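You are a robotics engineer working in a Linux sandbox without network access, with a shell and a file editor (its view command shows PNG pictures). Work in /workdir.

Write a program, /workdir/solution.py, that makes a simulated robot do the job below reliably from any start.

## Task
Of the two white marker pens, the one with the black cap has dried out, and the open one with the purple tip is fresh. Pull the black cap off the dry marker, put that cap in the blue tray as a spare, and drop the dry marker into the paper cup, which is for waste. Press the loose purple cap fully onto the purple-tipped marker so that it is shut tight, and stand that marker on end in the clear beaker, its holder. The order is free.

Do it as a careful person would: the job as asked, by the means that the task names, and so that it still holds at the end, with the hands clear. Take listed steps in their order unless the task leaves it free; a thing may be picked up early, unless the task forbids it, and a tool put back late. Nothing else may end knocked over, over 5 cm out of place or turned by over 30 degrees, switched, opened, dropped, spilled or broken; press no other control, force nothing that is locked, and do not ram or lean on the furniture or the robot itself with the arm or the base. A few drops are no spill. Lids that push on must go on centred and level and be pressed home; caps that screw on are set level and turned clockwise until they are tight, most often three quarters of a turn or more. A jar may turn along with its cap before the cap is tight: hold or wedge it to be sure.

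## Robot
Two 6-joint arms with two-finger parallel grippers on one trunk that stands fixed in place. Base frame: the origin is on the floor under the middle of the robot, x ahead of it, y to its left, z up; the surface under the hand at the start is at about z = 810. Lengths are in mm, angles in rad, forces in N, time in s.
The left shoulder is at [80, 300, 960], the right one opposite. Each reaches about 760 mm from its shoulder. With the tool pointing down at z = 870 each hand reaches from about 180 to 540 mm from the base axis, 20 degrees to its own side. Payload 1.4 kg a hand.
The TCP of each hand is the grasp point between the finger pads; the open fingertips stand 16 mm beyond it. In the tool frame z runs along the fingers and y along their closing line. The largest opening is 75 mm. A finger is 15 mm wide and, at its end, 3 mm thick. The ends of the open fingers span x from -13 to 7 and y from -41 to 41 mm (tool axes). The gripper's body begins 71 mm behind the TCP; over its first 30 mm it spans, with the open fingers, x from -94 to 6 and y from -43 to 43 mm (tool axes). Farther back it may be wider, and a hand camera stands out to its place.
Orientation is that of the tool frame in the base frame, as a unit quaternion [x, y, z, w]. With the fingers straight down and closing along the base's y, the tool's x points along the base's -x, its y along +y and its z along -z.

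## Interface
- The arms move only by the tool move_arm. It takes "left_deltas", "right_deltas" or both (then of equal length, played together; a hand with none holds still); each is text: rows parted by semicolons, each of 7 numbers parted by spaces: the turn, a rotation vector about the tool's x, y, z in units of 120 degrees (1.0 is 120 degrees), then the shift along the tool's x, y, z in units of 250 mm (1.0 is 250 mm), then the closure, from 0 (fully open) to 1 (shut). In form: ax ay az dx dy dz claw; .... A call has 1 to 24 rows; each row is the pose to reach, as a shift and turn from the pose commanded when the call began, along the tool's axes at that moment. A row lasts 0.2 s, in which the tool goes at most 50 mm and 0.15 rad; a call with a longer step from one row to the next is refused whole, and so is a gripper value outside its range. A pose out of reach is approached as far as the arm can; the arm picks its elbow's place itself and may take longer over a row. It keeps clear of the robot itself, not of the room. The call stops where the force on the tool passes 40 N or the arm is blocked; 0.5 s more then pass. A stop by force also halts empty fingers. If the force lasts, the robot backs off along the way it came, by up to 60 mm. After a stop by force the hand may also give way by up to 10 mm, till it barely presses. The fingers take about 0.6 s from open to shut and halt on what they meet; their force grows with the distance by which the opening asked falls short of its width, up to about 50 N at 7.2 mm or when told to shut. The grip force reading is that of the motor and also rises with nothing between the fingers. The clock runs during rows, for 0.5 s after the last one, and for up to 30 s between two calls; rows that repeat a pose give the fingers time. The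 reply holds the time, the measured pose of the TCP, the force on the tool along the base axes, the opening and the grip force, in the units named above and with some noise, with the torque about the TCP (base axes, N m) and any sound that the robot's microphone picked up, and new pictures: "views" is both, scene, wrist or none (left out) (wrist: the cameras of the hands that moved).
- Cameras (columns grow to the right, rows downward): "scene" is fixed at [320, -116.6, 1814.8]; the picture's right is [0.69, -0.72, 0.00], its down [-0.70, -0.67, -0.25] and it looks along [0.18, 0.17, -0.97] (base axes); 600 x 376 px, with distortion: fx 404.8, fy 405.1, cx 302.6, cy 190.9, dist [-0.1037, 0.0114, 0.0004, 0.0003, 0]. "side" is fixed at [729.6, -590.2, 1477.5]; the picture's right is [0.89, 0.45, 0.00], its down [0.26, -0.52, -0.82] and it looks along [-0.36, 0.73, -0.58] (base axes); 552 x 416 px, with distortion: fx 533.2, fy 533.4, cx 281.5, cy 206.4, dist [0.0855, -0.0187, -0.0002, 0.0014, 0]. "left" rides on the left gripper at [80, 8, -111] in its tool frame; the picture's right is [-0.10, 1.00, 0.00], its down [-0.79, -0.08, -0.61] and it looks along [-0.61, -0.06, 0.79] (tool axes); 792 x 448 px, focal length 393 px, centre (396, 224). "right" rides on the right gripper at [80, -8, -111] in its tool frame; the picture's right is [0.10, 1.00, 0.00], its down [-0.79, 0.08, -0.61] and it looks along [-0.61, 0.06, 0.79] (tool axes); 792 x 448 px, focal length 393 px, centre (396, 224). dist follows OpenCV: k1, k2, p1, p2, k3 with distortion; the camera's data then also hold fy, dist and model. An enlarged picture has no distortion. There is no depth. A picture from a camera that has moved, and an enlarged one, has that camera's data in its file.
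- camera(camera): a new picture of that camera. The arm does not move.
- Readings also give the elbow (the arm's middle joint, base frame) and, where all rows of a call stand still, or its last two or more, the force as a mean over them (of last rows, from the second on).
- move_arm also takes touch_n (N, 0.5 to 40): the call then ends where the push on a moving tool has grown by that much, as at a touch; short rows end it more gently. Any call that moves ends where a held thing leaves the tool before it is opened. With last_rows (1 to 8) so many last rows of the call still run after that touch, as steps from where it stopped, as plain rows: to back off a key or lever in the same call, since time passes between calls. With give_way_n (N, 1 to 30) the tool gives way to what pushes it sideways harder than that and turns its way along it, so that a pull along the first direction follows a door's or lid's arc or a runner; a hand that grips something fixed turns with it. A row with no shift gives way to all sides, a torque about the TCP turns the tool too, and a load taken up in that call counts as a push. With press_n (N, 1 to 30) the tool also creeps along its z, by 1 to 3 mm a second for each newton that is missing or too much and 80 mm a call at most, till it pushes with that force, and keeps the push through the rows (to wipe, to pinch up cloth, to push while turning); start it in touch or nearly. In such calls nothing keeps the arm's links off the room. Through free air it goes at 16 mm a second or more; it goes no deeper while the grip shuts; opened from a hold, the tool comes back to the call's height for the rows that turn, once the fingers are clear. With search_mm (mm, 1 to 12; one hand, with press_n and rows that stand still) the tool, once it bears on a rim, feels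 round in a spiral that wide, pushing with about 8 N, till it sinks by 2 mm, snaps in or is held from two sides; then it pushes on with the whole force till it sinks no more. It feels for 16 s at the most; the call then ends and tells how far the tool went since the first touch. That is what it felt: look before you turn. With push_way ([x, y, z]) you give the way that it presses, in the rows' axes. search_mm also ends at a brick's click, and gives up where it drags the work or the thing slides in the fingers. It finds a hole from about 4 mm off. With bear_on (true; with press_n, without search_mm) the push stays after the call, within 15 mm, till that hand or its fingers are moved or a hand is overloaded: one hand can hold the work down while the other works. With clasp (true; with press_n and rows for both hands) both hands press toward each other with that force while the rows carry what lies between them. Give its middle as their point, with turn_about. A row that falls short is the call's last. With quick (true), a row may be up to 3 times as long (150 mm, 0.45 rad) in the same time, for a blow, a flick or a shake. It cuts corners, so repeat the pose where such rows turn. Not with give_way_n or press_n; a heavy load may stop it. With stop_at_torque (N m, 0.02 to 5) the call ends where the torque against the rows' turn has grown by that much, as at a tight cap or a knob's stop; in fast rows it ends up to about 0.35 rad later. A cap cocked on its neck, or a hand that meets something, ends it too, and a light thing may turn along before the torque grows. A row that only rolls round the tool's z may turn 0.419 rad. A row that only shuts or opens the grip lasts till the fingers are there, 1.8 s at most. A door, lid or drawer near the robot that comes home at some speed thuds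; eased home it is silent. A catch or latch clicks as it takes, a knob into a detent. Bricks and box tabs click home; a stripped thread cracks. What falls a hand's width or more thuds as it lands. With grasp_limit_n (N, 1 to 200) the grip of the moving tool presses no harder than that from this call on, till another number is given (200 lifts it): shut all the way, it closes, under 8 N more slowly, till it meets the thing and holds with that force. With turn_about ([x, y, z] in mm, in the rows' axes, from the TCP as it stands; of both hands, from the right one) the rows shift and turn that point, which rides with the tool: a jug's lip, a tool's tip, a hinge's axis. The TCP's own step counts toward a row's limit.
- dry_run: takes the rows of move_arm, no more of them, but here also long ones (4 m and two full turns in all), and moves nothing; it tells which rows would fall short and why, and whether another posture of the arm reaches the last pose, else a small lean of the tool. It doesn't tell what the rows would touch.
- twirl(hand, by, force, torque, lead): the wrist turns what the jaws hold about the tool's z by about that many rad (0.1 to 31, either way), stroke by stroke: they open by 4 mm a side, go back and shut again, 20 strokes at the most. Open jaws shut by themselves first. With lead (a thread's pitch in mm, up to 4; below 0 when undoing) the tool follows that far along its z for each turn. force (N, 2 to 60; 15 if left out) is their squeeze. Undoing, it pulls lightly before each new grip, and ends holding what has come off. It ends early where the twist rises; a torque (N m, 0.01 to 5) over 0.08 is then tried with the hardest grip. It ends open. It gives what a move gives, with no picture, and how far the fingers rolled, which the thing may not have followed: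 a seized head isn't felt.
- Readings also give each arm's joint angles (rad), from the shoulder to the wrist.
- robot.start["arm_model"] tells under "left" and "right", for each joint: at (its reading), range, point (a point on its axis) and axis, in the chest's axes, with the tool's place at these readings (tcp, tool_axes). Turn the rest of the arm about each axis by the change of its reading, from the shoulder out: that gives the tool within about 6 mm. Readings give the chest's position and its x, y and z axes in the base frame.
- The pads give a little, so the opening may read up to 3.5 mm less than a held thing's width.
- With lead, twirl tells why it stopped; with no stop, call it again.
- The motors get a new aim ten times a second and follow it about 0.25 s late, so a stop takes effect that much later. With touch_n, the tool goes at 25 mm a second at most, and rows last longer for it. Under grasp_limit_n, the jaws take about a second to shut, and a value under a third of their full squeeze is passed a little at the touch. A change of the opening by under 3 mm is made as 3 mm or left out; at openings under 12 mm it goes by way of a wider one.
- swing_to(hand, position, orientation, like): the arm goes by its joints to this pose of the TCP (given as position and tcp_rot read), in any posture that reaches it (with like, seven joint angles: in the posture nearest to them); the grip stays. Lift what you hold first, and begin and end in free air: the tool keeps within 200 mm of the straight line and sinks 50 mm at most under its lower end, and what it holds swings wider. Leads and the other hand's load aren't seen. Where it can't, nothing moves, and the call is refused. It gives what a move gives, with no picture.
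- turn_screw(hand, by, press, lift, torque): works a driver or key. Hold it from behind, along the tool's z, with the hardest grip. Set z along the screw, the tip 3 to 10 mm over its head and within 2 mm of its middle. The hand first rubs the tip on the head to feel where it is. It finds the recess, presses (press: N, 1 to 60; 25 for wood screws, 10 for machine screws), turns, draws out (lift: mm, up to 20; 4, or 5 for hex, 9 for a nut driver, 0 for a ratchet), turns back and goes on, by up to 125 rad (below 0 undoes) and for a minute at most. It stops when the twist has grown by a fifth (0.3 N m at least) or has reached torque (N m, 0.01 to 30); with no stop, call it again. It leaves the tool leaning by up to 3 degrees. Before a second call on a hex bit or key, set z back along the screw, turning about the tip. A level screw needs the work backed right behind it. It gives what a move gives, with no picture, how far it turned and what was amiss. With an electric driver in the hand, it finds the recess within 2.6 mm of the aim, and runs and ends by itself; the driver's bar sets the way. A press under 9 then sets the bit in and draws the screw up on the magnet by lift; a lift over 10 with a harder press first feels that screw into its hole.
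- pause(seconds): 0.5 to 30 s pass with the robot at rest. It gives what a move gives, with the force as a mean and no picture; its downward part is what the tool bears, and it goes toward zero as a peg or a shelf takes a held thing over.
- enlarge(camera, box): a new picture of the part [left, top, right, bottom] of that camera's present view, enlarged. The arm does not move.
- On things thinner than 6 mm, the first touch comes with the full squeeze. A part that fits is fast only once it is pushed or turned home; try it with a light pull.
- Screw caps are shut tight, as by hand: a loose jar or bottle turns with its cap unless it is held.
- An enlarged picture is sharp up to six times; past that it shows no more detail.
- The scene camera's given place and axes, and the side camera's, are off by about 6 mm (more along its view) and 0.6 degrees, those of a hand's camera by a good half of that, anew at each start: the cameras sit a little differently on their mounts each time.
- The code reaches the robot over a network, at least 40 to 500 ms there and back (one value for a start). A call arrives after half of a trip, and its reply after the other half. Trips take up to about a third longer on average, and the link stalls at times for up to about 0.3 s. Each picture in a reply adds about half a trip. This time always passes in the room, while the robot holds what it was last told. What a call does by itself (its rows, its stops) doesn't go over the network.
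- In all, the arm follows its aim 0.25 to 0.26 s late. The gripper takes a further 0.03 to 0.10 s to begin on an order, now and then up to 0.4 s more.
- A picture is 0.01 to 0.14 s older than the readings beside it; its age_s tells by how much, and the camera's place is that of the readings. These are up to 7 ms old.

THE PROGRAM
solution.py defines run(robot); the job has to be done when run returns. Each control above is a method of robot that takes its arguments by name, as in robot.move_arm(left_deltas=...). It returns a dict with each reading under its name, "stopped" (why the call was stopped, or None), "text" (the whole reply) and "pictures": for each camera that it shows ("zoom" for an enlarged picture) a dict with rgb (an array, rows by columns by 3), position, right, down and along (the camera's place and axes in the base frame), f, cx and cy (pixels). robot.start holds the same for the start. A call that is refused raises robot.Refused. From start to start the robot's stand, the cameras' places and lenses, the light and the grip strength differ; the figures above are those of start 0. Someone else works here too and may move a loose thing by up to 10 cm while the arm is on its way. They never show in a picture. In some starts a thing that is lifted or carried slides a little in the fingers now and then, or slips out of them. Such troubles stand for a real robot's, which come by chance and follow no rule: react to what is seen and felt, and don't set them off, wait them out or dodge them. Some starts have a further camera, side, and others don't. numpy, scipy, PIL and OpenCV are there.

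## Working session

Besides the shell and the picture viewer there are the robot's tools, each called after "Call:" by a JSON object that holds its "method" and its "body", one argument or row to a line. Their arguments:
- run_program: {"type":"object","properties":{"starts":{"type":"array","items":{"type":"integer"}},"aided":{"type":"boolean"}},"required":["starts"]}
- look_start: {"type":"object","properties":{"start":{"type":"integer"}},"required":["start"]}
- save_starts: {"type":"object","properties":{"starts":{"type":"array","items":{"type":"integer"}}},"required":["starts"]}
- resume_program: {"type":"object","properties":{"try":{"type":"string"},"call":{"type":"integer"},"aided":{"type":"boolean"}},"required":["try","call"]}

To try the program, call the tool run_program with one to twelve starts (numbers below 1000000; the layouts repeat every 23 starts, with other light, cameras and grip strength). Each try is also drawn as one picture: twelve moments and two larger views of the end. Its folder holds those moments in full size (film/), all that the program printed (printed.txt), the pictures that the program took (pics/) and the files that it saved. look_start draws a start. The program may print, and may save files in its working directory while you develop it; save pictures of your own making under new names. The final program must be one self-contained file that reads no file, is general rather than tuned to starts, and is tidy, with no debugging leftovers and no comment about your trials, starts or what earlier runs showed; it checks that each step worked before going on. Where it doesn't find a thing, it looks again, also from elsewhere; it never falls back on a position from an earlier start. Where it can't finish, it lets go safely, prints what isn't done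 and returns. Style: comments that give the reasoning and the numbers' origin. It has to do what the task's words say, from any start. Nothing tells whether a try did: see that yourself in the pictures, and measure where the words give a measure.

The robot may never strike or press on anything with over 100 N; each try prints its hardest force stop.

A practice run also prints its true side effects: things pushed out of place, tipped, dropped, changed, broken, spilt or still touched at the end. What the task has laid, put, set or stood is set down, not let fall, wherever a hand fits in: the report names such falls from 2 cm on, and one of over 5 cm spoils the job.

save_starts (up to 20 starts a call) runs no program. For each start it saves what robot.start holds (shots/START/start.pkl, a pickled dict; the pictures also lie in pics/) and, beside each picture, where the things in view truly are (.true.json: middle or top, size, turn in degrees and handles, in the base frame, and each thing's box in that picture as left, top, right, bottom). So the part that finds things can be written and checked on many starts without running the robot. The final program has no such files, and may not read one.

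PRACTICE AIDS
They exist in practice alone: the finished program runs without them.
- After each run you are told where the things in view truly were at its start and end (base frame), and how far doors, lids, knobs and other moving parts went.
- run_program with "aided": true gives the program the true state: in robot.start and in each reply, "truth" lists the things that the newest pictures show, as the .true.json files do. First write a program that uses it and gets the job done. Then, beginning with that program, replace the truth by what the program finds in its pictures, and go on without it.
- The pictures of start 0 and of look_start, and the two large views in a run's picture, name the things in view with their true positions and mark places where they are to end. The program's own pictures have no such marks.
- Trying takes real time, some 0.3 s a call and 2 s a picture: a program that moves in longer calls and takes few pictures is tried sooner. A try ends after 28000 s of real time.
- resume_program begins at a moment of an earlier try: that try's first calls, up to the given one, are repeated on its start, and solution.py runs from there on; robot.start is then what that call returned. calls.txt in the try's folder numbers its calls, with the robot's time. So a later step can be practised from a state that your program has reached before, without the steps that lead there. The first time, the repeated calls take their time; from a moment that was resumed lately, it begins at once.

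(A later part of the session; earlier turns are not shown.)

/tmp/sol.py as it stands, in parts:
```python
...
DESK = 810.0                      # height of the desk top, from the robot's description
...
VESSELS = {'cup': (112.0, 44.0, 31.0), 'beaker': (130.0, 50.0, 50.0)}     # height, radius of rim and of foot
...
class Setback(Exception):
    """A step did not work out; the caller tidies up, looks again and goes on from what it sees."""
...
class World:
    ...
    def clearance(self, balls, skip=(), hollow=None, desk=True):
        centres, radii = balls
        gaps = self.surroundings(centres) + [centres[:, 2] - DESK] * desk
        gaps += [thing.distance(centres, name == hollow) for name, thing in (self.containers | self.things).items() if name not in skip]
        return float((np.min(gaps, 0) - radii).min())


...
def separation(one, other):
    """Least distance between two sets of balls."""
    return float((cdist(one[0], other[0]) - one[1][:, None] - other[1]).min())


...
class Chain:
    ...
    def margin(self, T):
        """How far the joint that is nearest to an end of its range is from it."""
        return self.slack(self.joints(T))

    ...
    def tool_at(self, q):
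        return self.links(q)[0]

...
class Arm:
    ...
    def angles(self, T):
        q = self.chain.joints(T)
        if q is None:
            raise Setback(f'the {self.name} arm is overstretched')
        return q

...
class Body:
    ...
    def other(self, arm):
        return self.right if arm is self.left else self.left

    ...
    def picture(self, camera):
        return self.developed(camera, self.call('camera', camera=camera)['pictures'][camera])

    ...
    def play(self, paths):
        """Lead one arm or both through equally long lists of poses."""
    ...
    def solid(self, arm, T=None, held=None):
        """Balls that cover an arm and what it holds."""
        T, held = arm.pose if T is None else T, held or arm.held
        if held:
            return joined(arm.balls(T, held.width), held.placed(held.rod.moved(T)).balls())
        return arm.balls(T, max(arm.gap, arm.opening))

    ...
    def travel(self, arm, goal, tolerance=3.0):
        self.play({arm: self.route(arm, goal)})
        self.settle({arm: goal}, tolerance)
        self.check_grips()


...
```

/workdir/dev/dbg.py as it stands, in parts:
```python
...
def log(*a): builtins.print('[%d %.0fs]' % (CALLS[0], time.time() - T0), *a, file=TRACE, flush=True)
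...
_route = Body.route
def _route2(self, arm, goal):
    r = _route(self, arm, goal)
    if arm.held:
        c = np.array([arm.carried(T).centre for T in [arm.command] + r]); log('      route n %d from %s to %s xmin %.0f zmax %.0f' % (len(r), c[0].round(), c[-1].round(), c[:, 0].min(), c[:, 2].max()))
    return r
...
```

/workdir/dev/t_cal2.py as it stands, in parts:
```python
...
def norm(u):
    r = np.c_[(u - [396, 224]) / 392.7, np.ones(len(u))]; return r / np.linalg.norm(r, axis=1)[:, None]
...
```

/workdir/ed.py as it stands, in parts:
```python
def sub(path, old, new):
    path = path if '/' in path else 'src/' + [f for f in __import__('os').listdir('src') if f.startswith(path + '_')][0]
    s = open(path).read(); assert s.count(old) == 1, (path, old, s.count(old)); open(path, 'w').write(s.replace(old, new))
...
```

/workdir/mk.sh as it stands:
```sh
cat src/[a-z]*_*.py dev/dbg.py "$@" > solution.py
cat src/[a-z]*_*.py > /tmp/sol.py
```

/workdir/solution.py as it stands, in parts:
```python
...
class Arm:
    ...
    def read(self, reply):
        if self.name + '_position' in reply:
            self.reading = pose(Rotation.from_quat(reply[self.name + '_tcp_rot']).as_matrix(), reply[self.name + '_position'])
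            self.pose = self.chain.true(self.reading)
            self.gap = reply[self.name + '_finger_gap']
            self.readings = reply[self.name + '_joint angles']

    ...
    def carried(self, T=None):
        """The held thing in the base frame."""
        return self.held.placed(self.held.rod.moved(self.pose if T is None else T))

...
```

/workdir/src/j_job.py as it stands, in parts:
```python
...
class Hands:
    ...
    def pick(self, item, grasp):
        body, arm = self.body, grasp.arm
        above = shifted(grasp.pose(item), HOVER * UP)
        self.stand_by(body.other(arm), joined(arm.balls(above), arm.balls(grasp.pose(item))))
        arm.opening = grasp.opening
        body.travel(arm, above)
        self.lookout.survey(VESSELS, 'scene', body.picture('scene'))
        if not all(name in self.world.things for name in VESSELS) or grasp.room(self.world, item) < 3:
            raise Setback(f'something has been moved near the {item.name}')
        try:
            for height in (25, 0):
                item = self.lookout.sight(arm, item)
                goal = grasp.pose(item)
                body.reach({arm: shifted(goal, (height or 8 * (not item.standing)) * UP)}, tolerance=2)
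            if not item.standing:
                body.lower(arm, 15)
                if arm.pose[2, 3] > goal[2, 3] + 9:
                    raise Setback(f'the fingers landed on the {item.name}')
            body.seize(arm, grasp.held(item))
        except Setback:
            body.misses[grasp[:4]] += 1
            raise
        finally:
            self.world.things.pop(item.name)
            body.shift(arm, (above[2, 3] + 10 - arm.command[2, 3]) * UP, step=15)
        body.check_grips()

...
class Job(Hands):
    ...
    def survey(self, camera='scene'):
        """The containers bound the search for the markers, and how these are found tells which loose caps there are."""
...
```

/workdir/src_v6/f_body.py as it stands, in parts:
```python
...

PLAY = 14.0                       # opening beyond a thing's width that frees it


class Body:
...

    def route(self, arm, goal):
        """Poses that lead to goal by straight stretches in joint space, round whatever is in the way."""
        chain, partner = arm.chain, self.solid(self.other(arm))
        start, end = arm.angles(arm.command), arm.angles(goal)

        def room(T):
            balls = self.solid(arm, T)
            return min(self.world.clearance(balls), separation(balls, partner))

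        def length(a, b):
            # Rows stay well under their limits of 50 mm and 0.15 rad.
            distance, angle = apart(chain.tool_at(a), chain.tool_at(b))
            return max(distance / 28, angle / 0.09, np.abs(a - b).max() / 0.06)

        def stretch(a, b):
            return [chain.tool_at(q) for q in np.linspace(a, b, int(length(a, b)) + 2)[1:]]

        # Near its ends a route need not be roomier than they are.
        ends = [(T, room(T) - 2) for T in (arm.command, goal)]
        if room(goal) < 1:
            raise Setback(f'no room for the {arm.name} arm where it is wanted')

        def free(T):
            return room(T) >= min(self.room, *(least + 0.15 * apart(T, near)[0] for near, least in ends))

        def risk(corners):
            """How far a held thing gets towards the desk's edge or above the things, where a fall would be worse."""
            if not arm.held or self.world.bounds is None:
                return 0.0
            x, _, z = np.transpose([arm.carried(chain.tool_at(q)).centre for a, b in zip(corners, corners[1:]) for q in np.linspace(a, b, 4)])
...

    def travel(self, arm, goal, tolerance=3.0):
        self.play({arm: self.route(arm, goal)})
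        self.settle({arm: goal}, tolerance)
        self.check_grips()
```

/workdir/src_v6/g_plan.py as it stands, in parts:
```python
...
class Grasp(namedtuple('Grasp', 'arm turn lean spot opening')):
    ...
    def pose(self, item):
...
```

```bash
cd /workdir && cp -r src src_v7 && python - <<'E'
from ed import *
sub('f', '''PLAY = 14.0                       # opening beyond a thing's width that frees it
''', '''PLAY = 14.0                       # opening beyond a thing's width that frees it
ALOFT = DESK + VESSELS['beaker'][0] + 18      # a height that clears the tallest thing, with the arm's sag
''')
sub('f', '''    def route(self, arm, goal):
        """Poses that lead to goal by straight stretches in joint space, round whatever is in the way."""
        chain, partner = arm.chain, self.solid(self.other(arm))
        start, end = arm.angles(arm.command), arm.angles(goal)

        def room(T):
            balls = self.solid(arm, T)
            return min(self.world.clearance(balls), separation(balls, partner))

''', '''    def leeway(self, arm):
        """A function that gives an arm's distance from the world and from the other arm at any pose."""
        partner = self.solid(self.other(arm))

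        def room(T):
            balls = self.solid(arm, T)
            return min(self.world.clearance(balls), separation(balls, partner))

        return room

    def aloft(self, arm, T):
        """T, raised over the tallest thing if there is room; by the shoulder alone, as the wrist's range is short."""
        room, q = self.leeway(arm), arm.angles(T)
        least = min(self.room, room(T) - 2)
        for swing in np.arange(0.02, 0.6, 0.02):
            (centres, radii), higher = self.solid(arm, T), arm.chain.tool_at(q - [0, swing, 0, 0, 0, 0])
            if (centres[:, 2] - radii).min() > ALOFT or room(higher) < least or arm.chain.margin(higher) < 0:
                break
            T = higher
        return T

    def route(self, arm, origin, goal):
        """Poses that lead to goal by straight stretches in joint space, round whatever is in the way."""
        chain, room = arm.chain, self.leeway(arm)
        start, end = arm.angles(origin), arm.angles(goal)

''')
sub('f', "for T in (arm.command, goal)]\n        if room(goal)", "for T in (origin, goal)]\n        if room(goal)")
sub('f', '''    def travel(self, arm, goal, tolerance=3.0):
        self.play({arm: self.route(arm, goal)})
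''', '''    def travel(self, arm, goal, tolerance=3.0):
        """A longer way leads up, across and down, so that it passes over a vessel even if that is moved meanwhile."""
        stops = [arm.command, goal]
        if np.linalg.norm((goal - arm.command)[:2, 3]) > 60:
            stops[1:1] = [self.aloft(arm, T) for T in stops]
        self.play({arm: [T for A, B in zip(stops, stops[1:]) if A is not B for T in self.route(arm, A, B)]})
''')
sub('j', '''        body.travel(arm, above)
        self.lookout.survey(VESSELS, 'scene', body.picture('scene'))
        if not all(name in self.world.things for name in VESSELS) or grasp.room(self.world, item) < 3:
            raise Setback(f'something has been moved near the {item.name}')
''', '''        vessels = VESSELS.keys() & self.world.things.keys()
        for T, tolerance in ((body.aloft(arm, above), 20), (above, 3)):       # the hand sinks between the vessels by stages
            body.travel(arm, T, tolerance)
            self.lookout.survey(VESSELS, 'scene', body.picture('scene'))
            if not vessels <= self.world.things.keys() or grasp.room(self.world, item) < 3:
                raise Setback(f'something has been moved near the {item.name}')
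''')
E
cat dev/dbg.py; cat src/g_plan.py; cat src/fz_calibrate.py
```

```text
import pickle
np.set_printoptions(precision=2, suppress=True, linewidth=170)
SHOTS = []
_fit, _keep, _LAST = fit_rod, Outline.keep, {}
def _keep2(self, mask): _keep(self, mask); _LAST['o'] = self
Outline.keep = _keep2
def fit_rod(view, shape, guess, doubt, blockers=None):
    _LAST['o'] = None
    fit = _fit(view, shape, guess, doubt, blockers); size = 320
    if getattr(fit_rod, 'loud', 0): log('      fit', fit.quality, fit.rod)
    if not hasattr(view, 'drawn'):
        view.drawn = cv2.resize(np.clip(view.rgb, 0, 255).astype(np.uint8), (size, size), interpolation=cv2.INTER_AREA); view.n = len(SHOTS); view.k = 0; SHOTS.append(1)
    im = view.drawn; k = size / view.rgb.shape[0]; c = [(0, 255, 0), (255, 0, 0), (0, 160, 255), (255, 200, 0)][view.k % 4]
    if _LAST['o'] is not None:
        for u in view.pixels(_LAST['o'].points(fit.rod)):
            cv2.circle(im, tuple((((u + .5) * k - .5) * 16).astype(int).tolist()), 8, c, -1, cv2.LINE_AA, 4)
    cv2.putText(im, '%.2f' % fit.quality, (2 + 45 * view.k, size - 6), 0, .5, c, 1); view.k += 1
    cv2.imwrite('fit%03d.png' % view.n, im[:, :, ::-1])
    return fit
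def prepare(robot):
    pics = robot.start.setdefault('pictures', {})
    for c in ('scene', 'left', 'right'):
        if c not in pics: pics[c] = robot.camera(camera=c)['pictures'][c]

import time, builtins
TRACE = open('trace.txt', 'w'); CALLS = [0]; T0 = time.time(); TRUTH = {}
def log(*a): builtins.print('[%d %.0fs]' % (CALLS[0], time.time() - T0), *a, file=TRACE, flush=True)
def print(*a): builtins.print('[%d]' % CALLS[0], *a); log('PRINT', *a)
_call = Body.call
def _call2(self, control, **kw):
    CALLS[0] += 1
    r = _call(self, control, **kw)
    for a in self.arms:
        if a.name + '_contact_force' in r: a.load = np.array(r[a.name + '_contact_force'])
    odd = [l for l in r['text'].split('\n') if not l.startswith(('left', 'right', 'clock', 'chest', 'stops so far')) and l.strip() and 'picture' not in l]
    if control == 'move_arm' and (odd or r['stopped']): log('  TEXT', r['stopped'], odd)
    if r.get('truth'): TRUTH['t'] = r['truth']
    return r
Body.call = _call2
def brief(x):
    if isinstance(x, Arm): return x.name
    if isinstance(x, Item): return '%s%s %s %s' % (x.name, '+' if x.capped and x.barrel else '', x.rod.point.round(1), x.rod.axis.round(2))
    if isinstance(x, Grasp): return 'grasp(%s turn %.0f lean %.0f s %.0f o %d)' % (x.arm.name, np.degrees(x.turn), np.degrees(x.lean), x.spot, x.opening)
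    if isinstance(x, Vessel): return str(x.centre.round(1))
    if isinstance(x, Tray): return '%s %s' % (x.centre.round(), x.half.round())
    if isinstance(x, np.ndarray): return ('T%s z%s x%s' % (x[:3, 3].round(1), x[:3, 2].round(2), x[:3, 0].round(2))) if x.shape == (4, 4) else str(x.round(2)) if x.size < 7 else '..'
    if isinstance(x, float): return '%.2f' % x
    if isinstance(x, (str, int, bool, np.bool_, type(None))): return str(x)
    if isinstance(x, dict) and 'rgb' in x: return ''
    if isinstance(x, dict): return ' '.join('%s:%s' % (brief(k), brief(v)) for k, v in x.items())
    if isinstance(x, list) and x: return '[%d: %s .. %s]' % (len(x), brief(x[0]), brief(x[-1]))
    return ''
DEPTH = [0]
def traced(owner, name, after=None):
    f = owner[name] if isinstance(owner, dict) else getattr(owner, name)
    def g(*a, **k):
        pad = '  ' * DEPTH[0]; head = name + ' ' + ' '.join(filter(None, map(brief, a)))
        if isinstance(a[0], Job): log(pad + head); head = '/' + name
        DEPTH[0] += 1
        try: r = f(*a, **k)
        except Setback as e: log(pad + head, '!!', e); raise
        finally: DEPTH[0] -= 1
        if head[0] != '/' or after: log(pad + head, '->', brief(r), after(*a) if after else '')
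        return r
    if isinstance(owner, dict): owner[name] = g
    else: setattr(owner, name, g)
for n in ('pick', 'deliver', 'put_aside', 'shut', 'uncap', 'take_barrel', 'stand_by', 'confirm', 'hand_over', 'untangle', 'bring_together', 'relocate', 'recover', 'peer'): traced(Job, n)
traced(Job, 'locate_held', lambda j, a: brief(a.held) + ' fit#%d' % (len(SHOTS) - 1))
traced(globals(), 'find_tray'); traced(Lookout, 'tray_unmoved'); traced(Lookout, 'edges_within'); traced(Lookout, 'occupied')
Job.ROUNDS = 24
traced(Job, 'look', lambda j: brief(j.world.things) + ' fit#%d' % len(SHOTS))
for n in ('plan_grasps', 'plan_insertion', 'plan_laying', 'plan_meeting', 'plan_vantage'): traced(globals(), n)
traced(Body, 'travel', lambda b, a, T, *_: 'off %.1f' % apart(a.pose, T)[0])
traced(Body, 'lower', lambda b, a, d: '%s lag %s F %s' % (a.pose[:3, 3], (a.pose - a.command)[:3, 3], a.load[:3]))
traced(Body, 'grip', lambda b, a, o: '%s %s' % (a.gap, a.pose[:3, 3]))
traced(Lookout, 'sight', lambda *a: 'fit#%d' % (len(SHOTS) - 1))
traced(Coupling, 'measure', lambda c: 'gap %.1f aside %s angle %.1f fit#%d' % (*c.misfit(), np.degrees(angle_between(c.pen.carried().rod.axis, c.cap.carried().rod.axis)), len(SHOTS) - 1))
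traced(Coupling, 'drive', lambda c, *a: 'aside %s ang %.1f F %s %s' % (c.misfit()[1].round(1), np.degrees(angle_between(c.pen.carried().rod.axis, c.cap.carried().rod.axis)), c.pen.load[:3], c.cap.load[:3]))
for n in ('enter', 'holds', 'pull'): traced(Coupling, n)
_rim = fit_rim
def fit_rim(pic, guess, radius):
    r = _rim(pic, guess, radius); log('      rim', radius, r[0], 'clarity %.2f warmth %.2f' % r[1:]); return r
_solve = Calibration.solve
def _solve2(self):
    _solve(self); m = np.linalg.norm(self.misses(self.unknowns), axis=1)
    log('   solve n=%d rms %.2f max %.1f' % (len(m), np.sqrt(np.mean(m ** 2)), m.max()), *[np.r_[np.degrees(a.chain.offsets), a.chain.shift].round(1) for a in self.body.arms], 'fit#%d' % len(SHOTS))
Calibration.solve = _solve2
traced(Job, 'calibrate')
_route = Body.route
def _route2(self, arm, goal):
    r = _route(self, arm, goal)
    if arm.held:
        c = np.array([arm.carried(T).centre for T in [arm.command] + r]); log('      route n %d from %s to %s xmin %.0f zmax %.0f' % (len(r), c[0].round(), c[-1].round(), c[:, 0].min(), c[:, 2].max()))
    return r
Body.route = _route2
# ---------------------------------------------------------------- choosing poses

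HOVER = 50.0                      # height over a grasp from which the hand camera sees the thing well
FINGERTIP = np.array([0.0, 0.0, 16.0])


class Grasp(namedtuple('Grasp', 'arm turn lean spot opening')):
    """A way to take a thing off the desk.

    turn gives the camera's side: its heading for a standing cap, otherwise its angle from the
    thing's axis. spot is the place along the axis that the fingertips go to.
    """

    def pose(self, item):
        target = item.rod.at(self.spot)
        if item.standing:
            R = leaning(heading(self.turn), self.lean)
            return pose(R, target - R @ FINGERTIP)
        R = leaning(rot(self.turn * UP) @ item.rod.axis, self.lean)
        lowest = (self.arm.finger_points(self.opening) @ R[2]).min()
        return pose(R, np.r_[(target - R @ FINGERTIP)[:2], DESK + 1 - lowest])

    def held(self, item):
        """The thing in the tool frame once the fingers have centred it."""
        return item.placed(item.rod.moved(inverse(self.pose(item))))

    def room(self, world, item, ignore=()):
        T, skip = self.pose(item), [item.name, *ignore]
        centres, radii = self.arm.balls(T, self.opening)
        tips = np.linalg.norm(centres - T[:3, 3], axis=1) < 45
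        # Neighbours are located relative to the thing itself, so the fingertips may pass them closely.
        return min(world.clearance((centres[tips], radii[tips]), skip, desk=False) + 8,
                   world.clearance((centres[~tips], radii[~tips]), skip),
                   world.clearance(self.arm.balls(shifted(T, HOVER * UP), self.opening), skip))


def fit_to_meet(held):
    """Whether a thing is held so that the two hands can work on it together."""
    along, _, outward = held.rod.axis
    if not held.barrel:                           # the hand's camera has to watch the neck go into the mouth
        return along < -0.2 and outward < 0.2
    # The end that the other hand comes to must not slope back towards this one's body.
    return held.by_cap and outward < 0.4 if held.capped else outward > -0.2


def plan_grasps(body, item, arms, spots, suits=lambda held: True, ignore=(), least=9):
    """The feasible grasps, best first: much room round the hand and in the joints, and a moderate lean.

    A marker is taken at one of the spots along its axis, a cap by its middle.
    """
    leans = np.radians([-30, -20, -10, 0, 10, 20, 30, 38, 45])
    if item.standing:
        styles = list(itertools.product(np.arange(0, 2 * np.pi, deg(15)), np.radians([20, 30, 40]), [CAP / 2], (42, 32)))
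    else:
        styles = list(itertools.product((0, np.pi), leans, spots if item.barrel else [CAP / 2], (42, 32)))
        if not item.barrel:                       # a cap that has rolled up against something can be taken by its ends
            styles += itertools.product((-np.pi / 2, np.pi / 2), [deg(-40), *leans], [CAP / 2], [62])
    found = []
    for arm, style in itertools.product(arms, styles):
        grasp = Grasp(arm, *style)
        T, held = grasp.pose(item), grasp.held(item)
        slack = min(arm.chain.margin(T), arm.chain.margin(shifted(T, HOVER * UP)))
        if slack < 0.1 or not suits(held):
            continue
        room = grasp.room(body.world, item, ignore)
        if room > least:
            awkward = abs(grasp.lean - deg(30) * item.standing) + (held.width == CAP) + 0.3 * body.misses[grasp[:4]]
            found.append((min(room, 30) / 20 + min(slack, 0.35) / 0.35 + (grasp.opening - held.width) / 40 - awkward, grasp))
    return [grasp for _, grasp in sorted(found, key=lambda f: -f[0])]


def far_end(held):
    """A held marker as a Rod whose point is the end that lies farther from the hand, its axis pointing there."""
    start, stop = held.span
    if np.linalg.norm(held.rod.at(stop)) > np.linalg.norm(held.rod.at(start)):
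        return Rod(held.rod.at(stop), held.rod.axis)
    return held.rod.reversed(start)


def plan_insertion(body, arm, held, name, near=None):
    """Hand poses that lower a marker end first into the cup or the beaker, or None if there are none.

    The wrist cannot point down from high up, so the marker comes in at a slant and is raised
    upright on the way. With near, only paths that begin about there are wanted.
    """
    vessel, foot = body.world.things[name], far_end(held)
    floor = DESK + FLOORS[name]
    towards = flat(arm.chain.foot - vessel.centre)
    # In the beaker the marker has to stand and be set down; the cup is only for waste.
    slants, fall = ((0, 6), 12) if name == 'beaker' else ((0, 8, 15), 40)
    heights = np.linspace(vessel.centre[2] + 25, floor + 8, 12)
    best, best_score = None, -np.inf
    for swing, roll, first, last in itertools.product((0, -0.6, 0.6), np.arange(12) * np.pi / 6, (0, 15, 30, 45, 60), slants):
        side = rot(swing * UP) @ towards
        path = []
        for k, height in enumerate(heights):
            slant = deg(last + (first - last) * (1 - k / (len(heights) - 1)) ** 1.5)
            down = -UP * math.cos(slant) - side * math.sin(slant)
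            aside = min(max(vessel.centre[2] - height, 0) * math.tan(slant) / 2, 10)
            goal = Rod(np.r_[vessel.centre[:2], height] - aside * side, down)
            path.append(hand_for(foot, goal, rot(roll * down) @ np.cross(UP, side)))
            if arm.chain.margin(path[-1]) < 0.08 or (k == 0 and near is not None and apart(path[0], near)[1] > 0.45):
                break
        else:
            slack = min(map(arm.chain.margin, path))
            score = min(slack, 0.25) / 0.25 - first / 100 - last / 10
            if score + 1.5 < best_score:
                continue
            rooms = [min(body.world.clearance(arm.balls(T, held.width + PLAY), hollow=name),
                         body.world.clearance(held.placed(held.rod.moved(T)).balls(), hollow=name, desk=False)) for T in path]
            count = next((k for k, room in enumerate(rooms) if room < 9), len(path))
            if count and heights[count - 1] - floor - 8 <= fall:
                score += min(*rooms[:count], 22) / 15 - (heights[count - 1] - heights[-1]) / 15
                if score > best_score:
                    best, best_score = path[:count], score
    return best


def plan_vantage(body, arm, marks, sights, distance, taken):
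    """A pose from which a hand's camera sees as many of the marks as can be, or None.

    It looks roughly along one of the sights and from that distance; the arm keeps out of the taken space (balls).
    """
    random, found = body.random, []
    over_fingers = rot([-0.33, 0, 0])             # they leave the picture free from 8 to 30 degrees above its middle
    for _ in range(8000):
        sight = unit(random.choice(sights) + random.uniform(0.3, 0.7) * unit(random.normal(size=3)))      # within 45 degrees
        eye = marks.mean(0) - random.uniform(0.7, 1.3) * distance * sight
        T = pose(frame(sight, random.normal(size=3)) @ over_fingers, eye) @ inverse(arm.mount)
        if arm.chain.margin(T) > 0.15:
            balls = body.solid(arm, T)
            seen = in_picture(arm.eye(T), marks, 8) & ~hidden_by(marks, eye, balls, 7)
            found.append((20 * seen.mean() - np.abs(arm.angles(T) - arm.angles(arm.command)).sum(), T, balls))
    for _, T, balls in sorted(found, key=lambda f: -f[0]):
        if body.world.clearance(balls) > body.room + 20 and separation(balls, taken) > 70:
            return T
    return None


def plan_laying(body, arm, held, places, floor, hollow=None):
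    """Hand poses that lay a held thing down at one of the places: one for each heading of the hand, the best first."""
    best = {}
    for turn, lean in itertools.product(np.arange(12) * np.pi / 6, np.radians([-38, -25, -12, 0, 12, 22, 30, 40])):
        R = leaning(heading(turn), lean)
        item = held.placed(held.rod.moved(pose(R, np.zeros(3))))
        sunk = min(item.lowest(), (arm.finger_points(held.width + PLAY) @ R[2]).min())
        # How far its middle drops once it is let go; a cap may also be stood on its mouth.
        stands = not item.barrel and item.rod.axis[2] > 0.985
        drop = item.centre[2] - sunk - (CAP / 2 if stands else RADIUS)
        if drop > 16:
            continue
        for rank, place in enumerate(places):
            T = pose(R, np.r_[(place - item.centre)[:2], floor - sunk])
            slack = min(arm.chain.margin(T), arm.chain.margin(shifted(T, 95 * UP if hollow else HOVER * UP)))
            if slack > 0.08:
                centres, radii = arm.balls(T, held.width + PLAY)
                far = np.linalg.norm(centres - T[:3, 3], axis=1) > 60
                room = min(body.world.clearance(joined((centres, radii), item.shifted(T[:3, 3]).balls()), hollow=hollow, desk=False),
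                           body.world.clearance((centres[far], radii[far]), hollow=hollow) + 10)
                score = min(room, 40) / 20 + min(slack, 0.25) / 0.25 - drop / 8 - rank / 10
                if room > 18 and (turn not in best or score > best[turn][0]):
                    best[turn] = score, T
    return [T for _, T in sorted(best.values(), key=lambda pair: -pair[0])]


# ---------------------------------------------------------------- calibration

def landmark(thing):
    """The point of a thing that pictures show most exactly: a marker's shoulder, the middle of a cap or a rim."""
    return thing.rod.point if isinstance(thing, Item) and thing.barrel else thing.centre


class Calibration:
    """Finds what the readings leave out: an offset in each joint, how the arms stand and how the cameras sit.

    Uncorrected, these put the two hands up to 40 mm out of agreement. The things on the desk serve as
    landmarks: only under the right corrections do views from above and from several postures of both
    arms agree on where they are.
    """

    # Usual errors, after the robot's description: of a fixed camera's place and axes (a hand camera's
    # are smaller), of the joints (degrees at the wrist), and of the fingertips at the start (some mm).
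    SEAT = np.repeat([6.0, deg(0.6)], 3)
    JOINTS = np.radians([0.7, 0.7, 0.7, 2.5, 2.0, 2.5])
    TIPS = np.full(3, 3.0)
    NOISE = 1.5                                   # by which a ray misses anyway, from the play in the wrist
    SEARCH = (60, 40, 25, 20, 20)                 # how far off the things may appear, in one view after the other

    def __init__(self, body):
        self.body = body
        self.things = [thing for thing in body.world.things.values() if not isinstance(thing, Tray)]
        self.places = np.reshape([landmark(thing) for thing in self.things], (-1, 3))
        self.overhead = camera_pose(body.overhead)
        self.given = {arm: (copy.copy(arm.chain), arm.mount) for arm in body.arms}
        # The unknowns, each as a multiple of its usual size; the landmarks' heights are known.
        self.sizes = np.r_[self.SEAT, np.tile(np.r_[self.SEAT / 3, self.JOINTS, self.TIPS], 2), np.full(2 * len(self.things), 30.0)]
        self.unknowns = np.zeros(len(self.sizes))
        self.views = []
        self.note(None, body.overhead, dict(enumerate(self.places)))

    def note(self, arm, pic, seen):
        """Keep the directions in which a camera (arm is None for the overhead one) has seen landmarks."""
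        rays = apply(inverse(camera_pose(pic)), np.reshape(list(seen.values()), (-1, 3)))
        self.views.append((arm, arm and arm.reading, list(seen), rays / np.linalg.norm(rays, axis=1)[:, None]))

    def unpack(self, unknowns):
        """The overhead camera's pose; by arm its offsets, its shift and its camera's mount; the landmarks' places."""
        def seated(C, error):
            return C @ pose(rot(error[3:6]), error[:3])

        overhead, *errors, shifts = np.split(unknowns * self.sizes, [6, 21, 36])
        arms = {}
        for (arm, (chain, mount)), error in zip(self.given.items(), errors):
            offsets, tips = error[6:12], error[12:]
            arms[arm] = offsets, tips - (chain.turned(arm.first, offsets) - arm.first)[:3, 3], seated(mount, error)
        return seated(self.overhead, overhead), arms, self.places + shifts.reshape(-1, 2) @ np.eye(2, 3)

    def misses(self, unknowns):
        """By how much each ray passes its landmark, as a multiple of the noise."""
        overhead, arms, places = self.unpack(unknowns)
        misses = []
        for arm, reading, indices, rays in self.views:
            C = overhead
            if arm:
                offsets, shift, mount = arms[arm]
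                C = shifted(self.given[arm][0].turned(reading, offsets), shift) @ mount
            misses.append(np.cross(apply(inverse(C), places[indices]), rays))
        return np.vstack(misses) / self.NOISE

    def solve(self):
        """Least squares that trust far misses less and less, since a thing may have been moved meanwhile."""
        identity = np.eye(len(self.unknowns))
        for scale in (20, 8, 4, 2, 2):
            misses = self.misses(self.unknowns)
            weights = 1 / np.sqrt(1 + np.sum(misses ** 2, 1, keepdims=True) / scale ** 2)
            slopes = np.array([((self.misses(self.unknowns + 1e-4 * e) - misses) * weights).ravel() / 1e-4 for e in identity])
            self.unknowns -= np.linalg.solve(slopes @ slopes.T + identity, slopes @ (misses * weights).ravel() + self.unknowns)
        overhead, arms, _ = self.unpack(self.unknowns)
        self.body.overhead = mounted(self.body.overhead, overhead)
        for arm, corrections in arms.items():
            arm.adjust(*corrections)

    def visible(self, arm, T):
        eye = arm.eye(T)
        return in_picture(eye, self.places, 50) & ~hidden_by(self.places, eye['position'], arm.balls(T), 20)

    def viewpoints(self, arm):
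        """Hand poses from which most landmarks show, each with the information that it gives on the offsets."""
        random, middle, found = self.body.random, self.places.mean(0), []
        for _ in range(20000):
            eye = middle + random.uniform([-250, -250, 160], [0, 250, 320])
            target = middle + random.uniform([-100, -150, -50], [100, 150, -50])
            T = pose(frame(target - eye, random.normal(size=3)), eye) @ inverse(arm.mount)
            if arm.chain.margin(T) > 0.15 and self.body.world.clearance(arm.balls(T)) > self.body.room + 5:
                points = self.places[self.visible(arm, T)]
                if len(points) > len(self.places) / 2:
                    moves = [np.cross(unit(p - eye), arm.chain.jacobian(arm.angles(T), p)[:3].T).T for p in points]
                    slopes = np.c_[np.vstack(moves) * self.JOINTS, np.vstack([np.cross(unit(p - eye), np.diag(self.TIPS)).T for p in points])]
                    found.append((T, slopes.T @ slopes))
            if len(found) == 150:
                break
        return found

    def locate(self, arm, pic, thing, search):
        """A thing as the hand's camera shows it, or None."""
        if not in_picture(pic, landmark(thing), 10):
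            return None
        if isinstance(thing, Vessel):
            centre, clarity, _ = fit_rim(pic, thing.centre, thing.radius)
            return thing._replace(centre=centre) if clarity > 0.3 else None
        view = View(pic, thing.centre, np.ptp(thing.span) + 2 * search + 20, 3.0)
        fit = fit_rod(view, thing.shape, thing.rod, Doubt(search, None, 15, 0.03, 0.11), arm.balls(arm.pose))
        return thing.placed(fit.rod) if fit.quality > CLEAR else None

    def observe(self, arm, search):
        """Note the landmarks that the hand's camera shows; tells whether there were any."""
        taken, count = self.body.picture(arm.name), 0
        # Markers and caps can be found from afar; after them the rims are near their expected places.
        for kind in (Item, Vessel):
            pic, seen = mounted(taken, camera_pose(arm.eye())), {}
            for k, shift in enumerate(self.unpack(self.unknowns)[2] - self.places):
                if isinstance(self.things[k], kind):
                    thing = self.locate(arm, pic, self.things[k].shifted(shift), search)
                    if thing and not hidden_by(landmark(thing)[None], pic['position'], arm.balls(arm.pose), 4)[0]:
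                        seen[k] = landmark(thing)
            if not seen:
                break
            self.note(arm, pic, seen)
            self.solve()
            count += len(seen)
        return count > 1

    def examine(self, arm):
        """Take an arm through the postures that add most to what is known of it."""
        options, known, search = self.viewpoints(arm), np.eye(9), list(self.SEARCH)
        for _ in range(min(2 * len(search), len(options))):
            T, information = options.pop(int(np.argmax([np.linalg.slogdet(known + added)[1] for _, added in options])))
            with contextlib.suppress(Setback):
                self.body.travel(arm, T, tolerance=30)
                if self.observe(arm, search[0]):
                    known += information
                    del search[0]
            if not search:
                return
        raise Setback(f'the {arm.name} camera found too few landmarks')
```

```bash
cd /workdir && python - <<'E'
from ed import *
sub('f', '''        if room(goal) < 1:
            raise Setback(f'no room for the {arm.name} arm where it is wanted')
''', '')
sub('f', '''        stops = [arm.command, goal]
''', '''        if self.leeway(arm)(goal) < 1:
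            raise Setback(f'no room for the {arm.name} arm where it is wanted')
        stops = [arm.command, goal]
''')
sub('dev/dbg.py', '''def _route2(self, arm, goal):
    r = _route(self, arm, goal)
    if arm.held:
        c = np.array([arm.carried(T).centre for T in [arm.command] + r]); log('      route n %d from %s to %s xmin %.0f zmax %.0f' % (len(r), c[0].round(), c[-1].round(), c[:, 0].min(), c[:, 2].max()))
''', '''def _route2(self, arm, origin, goal):
    r = _route(self, arm, origin, goal)
    low = min((c[:, 2] - d).min() for c, d in (self.solid(arm, T) for T in r))
    c = np.array([arm.carried(T).centre if arm.held else T[:3, 3] for T in [origin] + r]); log('      route n %d from %s to %s xmin %.0f zmax %.0f low %.0f' % (len(r), c[0].round(), c[-1].round(), c[:, 0].min(), c[:, 2].max(), low))
''')
E
sh mk.sh && python -c "import ast;ast.parse(open('solution.py').read())" && sed -n '/def leeway/,$p' src/f_body.py
```

```text
    def leeway(self, arm):
        """A function that gives an arm's distance from the world and from the other arm at any pose."""
        partner = self.solid(self.other(arm))

        def room(T):
            balls = self.solid(arm, T)
            return min(self.world.clearance(balls), separation(balls, partner))

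        return room

    def aloft(self, arm, T):
        """T, raised over the tallest thing if there is room; by the shoulder alone, as the wrist's range is short."""
        room, q = self.leeway(arm), arm.angles(T)
        least = min(self.room, room(T) - 2)
        for swing in np.arange(0.02, 0.6, 0.02):
            (centres, radii), higher = self.solid(arm, T), arm.chain.tool_at(q - [0, swing, 0, 0, 0, 0])
            if (centres[:, 2] - radii).min() > ALOFT or room(higher) < least or arm.chain.margin(higher) < 0:
                break
            T = higher
        return T

    def route(self, arm, origin, goal):
        """Poses that lead to goal by straight stretches in joint space, round whatever is in the way."""
        chain, room = arm.chain, self.leeway(arm)
        start, end = arm.angles(origin), arm.angles(goal)

        def length(a, b):
            # Rows stay well under their limits of 50 mm and 0.15 rad.
            distance, angle = apart(chain.tool_at(a), chain.tool_at(b))
            return max(distance / 28, angle / 0.09, np.abs(a - b).max() / 0.06)

        def stretch(a, b):
            return [chain.tool_at(q) for q in np.linspace(a, b, int(length(a, b)) + 2)[1:]]

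        # Near its ends a route need not be roomier than they are.
        ends = [(T, room(T) - 2) for T in (origin, goal)]

        def free(T):
            return room(T) >= min(self.room, *(least + 0.15 * apart(T, near)[0] for near, least in ends))

        def risk(corners):
            """How far a held thing gets towards the desk's edge or above the things, where a fall would be worse."""
            if not arm.held or self.world.bounds is None:
                return 0.0
            x, _, z = np.transpose([arm.carried(chain.tool_at(q)).centre for a, b in zip(corners, corners[1:]) for q in np.linspace(a, b, 4)])
            return max(min(x[0], x[-1], self.world.bounds[0, 0] + 20) - x.min(), 0) + max(z.max() - max(z[0], z[-1]), 0) / 3

        tries = [[start, end]]
        for spread in np.geomspace(0.04, 0.5, 400):
            shares = np.sort(self.random.uniform(0, 1, self.random.integers(1, 3)))
            vias = [start + t * (end - start) + self.random.normal(0, spread, 6) - [0, spread / 2, 0, 0, 0, 0] for t in shares]
            if all(chain.slack(q) > 0.05 for q in vias):
                tries.append([start, *vias, end])
        for corners in sorted(tries, key=lambda c: sum(np.abs(a - b).sum() for a, b in zip(c, c[1:])) + risk(c) / 25):
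            if all(free(chain.tool_at(q)) for q in corners[1:-1]):
                stretches = [stretch(a, b) for a, b in zip(corners, corners[1:])]
                if all(free(T) for poses in stretches for T in poses):
                    return [T for poses in stretches for T in poses + poses[-1:]]
        raise Setback(f'no free way for the {arm.name} arm')

    def travel(self, arm, goal, tolerance=3.0):
        """A longer way leads up, across and down, so that it passes over a vessel even if that is moved meanwhile."""
        if self.leeway(arm)(goal) < 1:
            raise Setback(f'no room for the {arm.name} arm where it is wanted')
        stops = [arm.command, goal]
        if np.linalg.norm((goal - arm.command)[:2, 3]) > 60:
            stops[1:1] = [self.aloft(arm, T) for T in stops]
        self.play({arm: [T for A, B in zip(stops, stops[1:]) if A is not B for T in self.route(arm, A, B)]})
        self.settle({arm: goal}, tolerance)
        self.check_grips()
```

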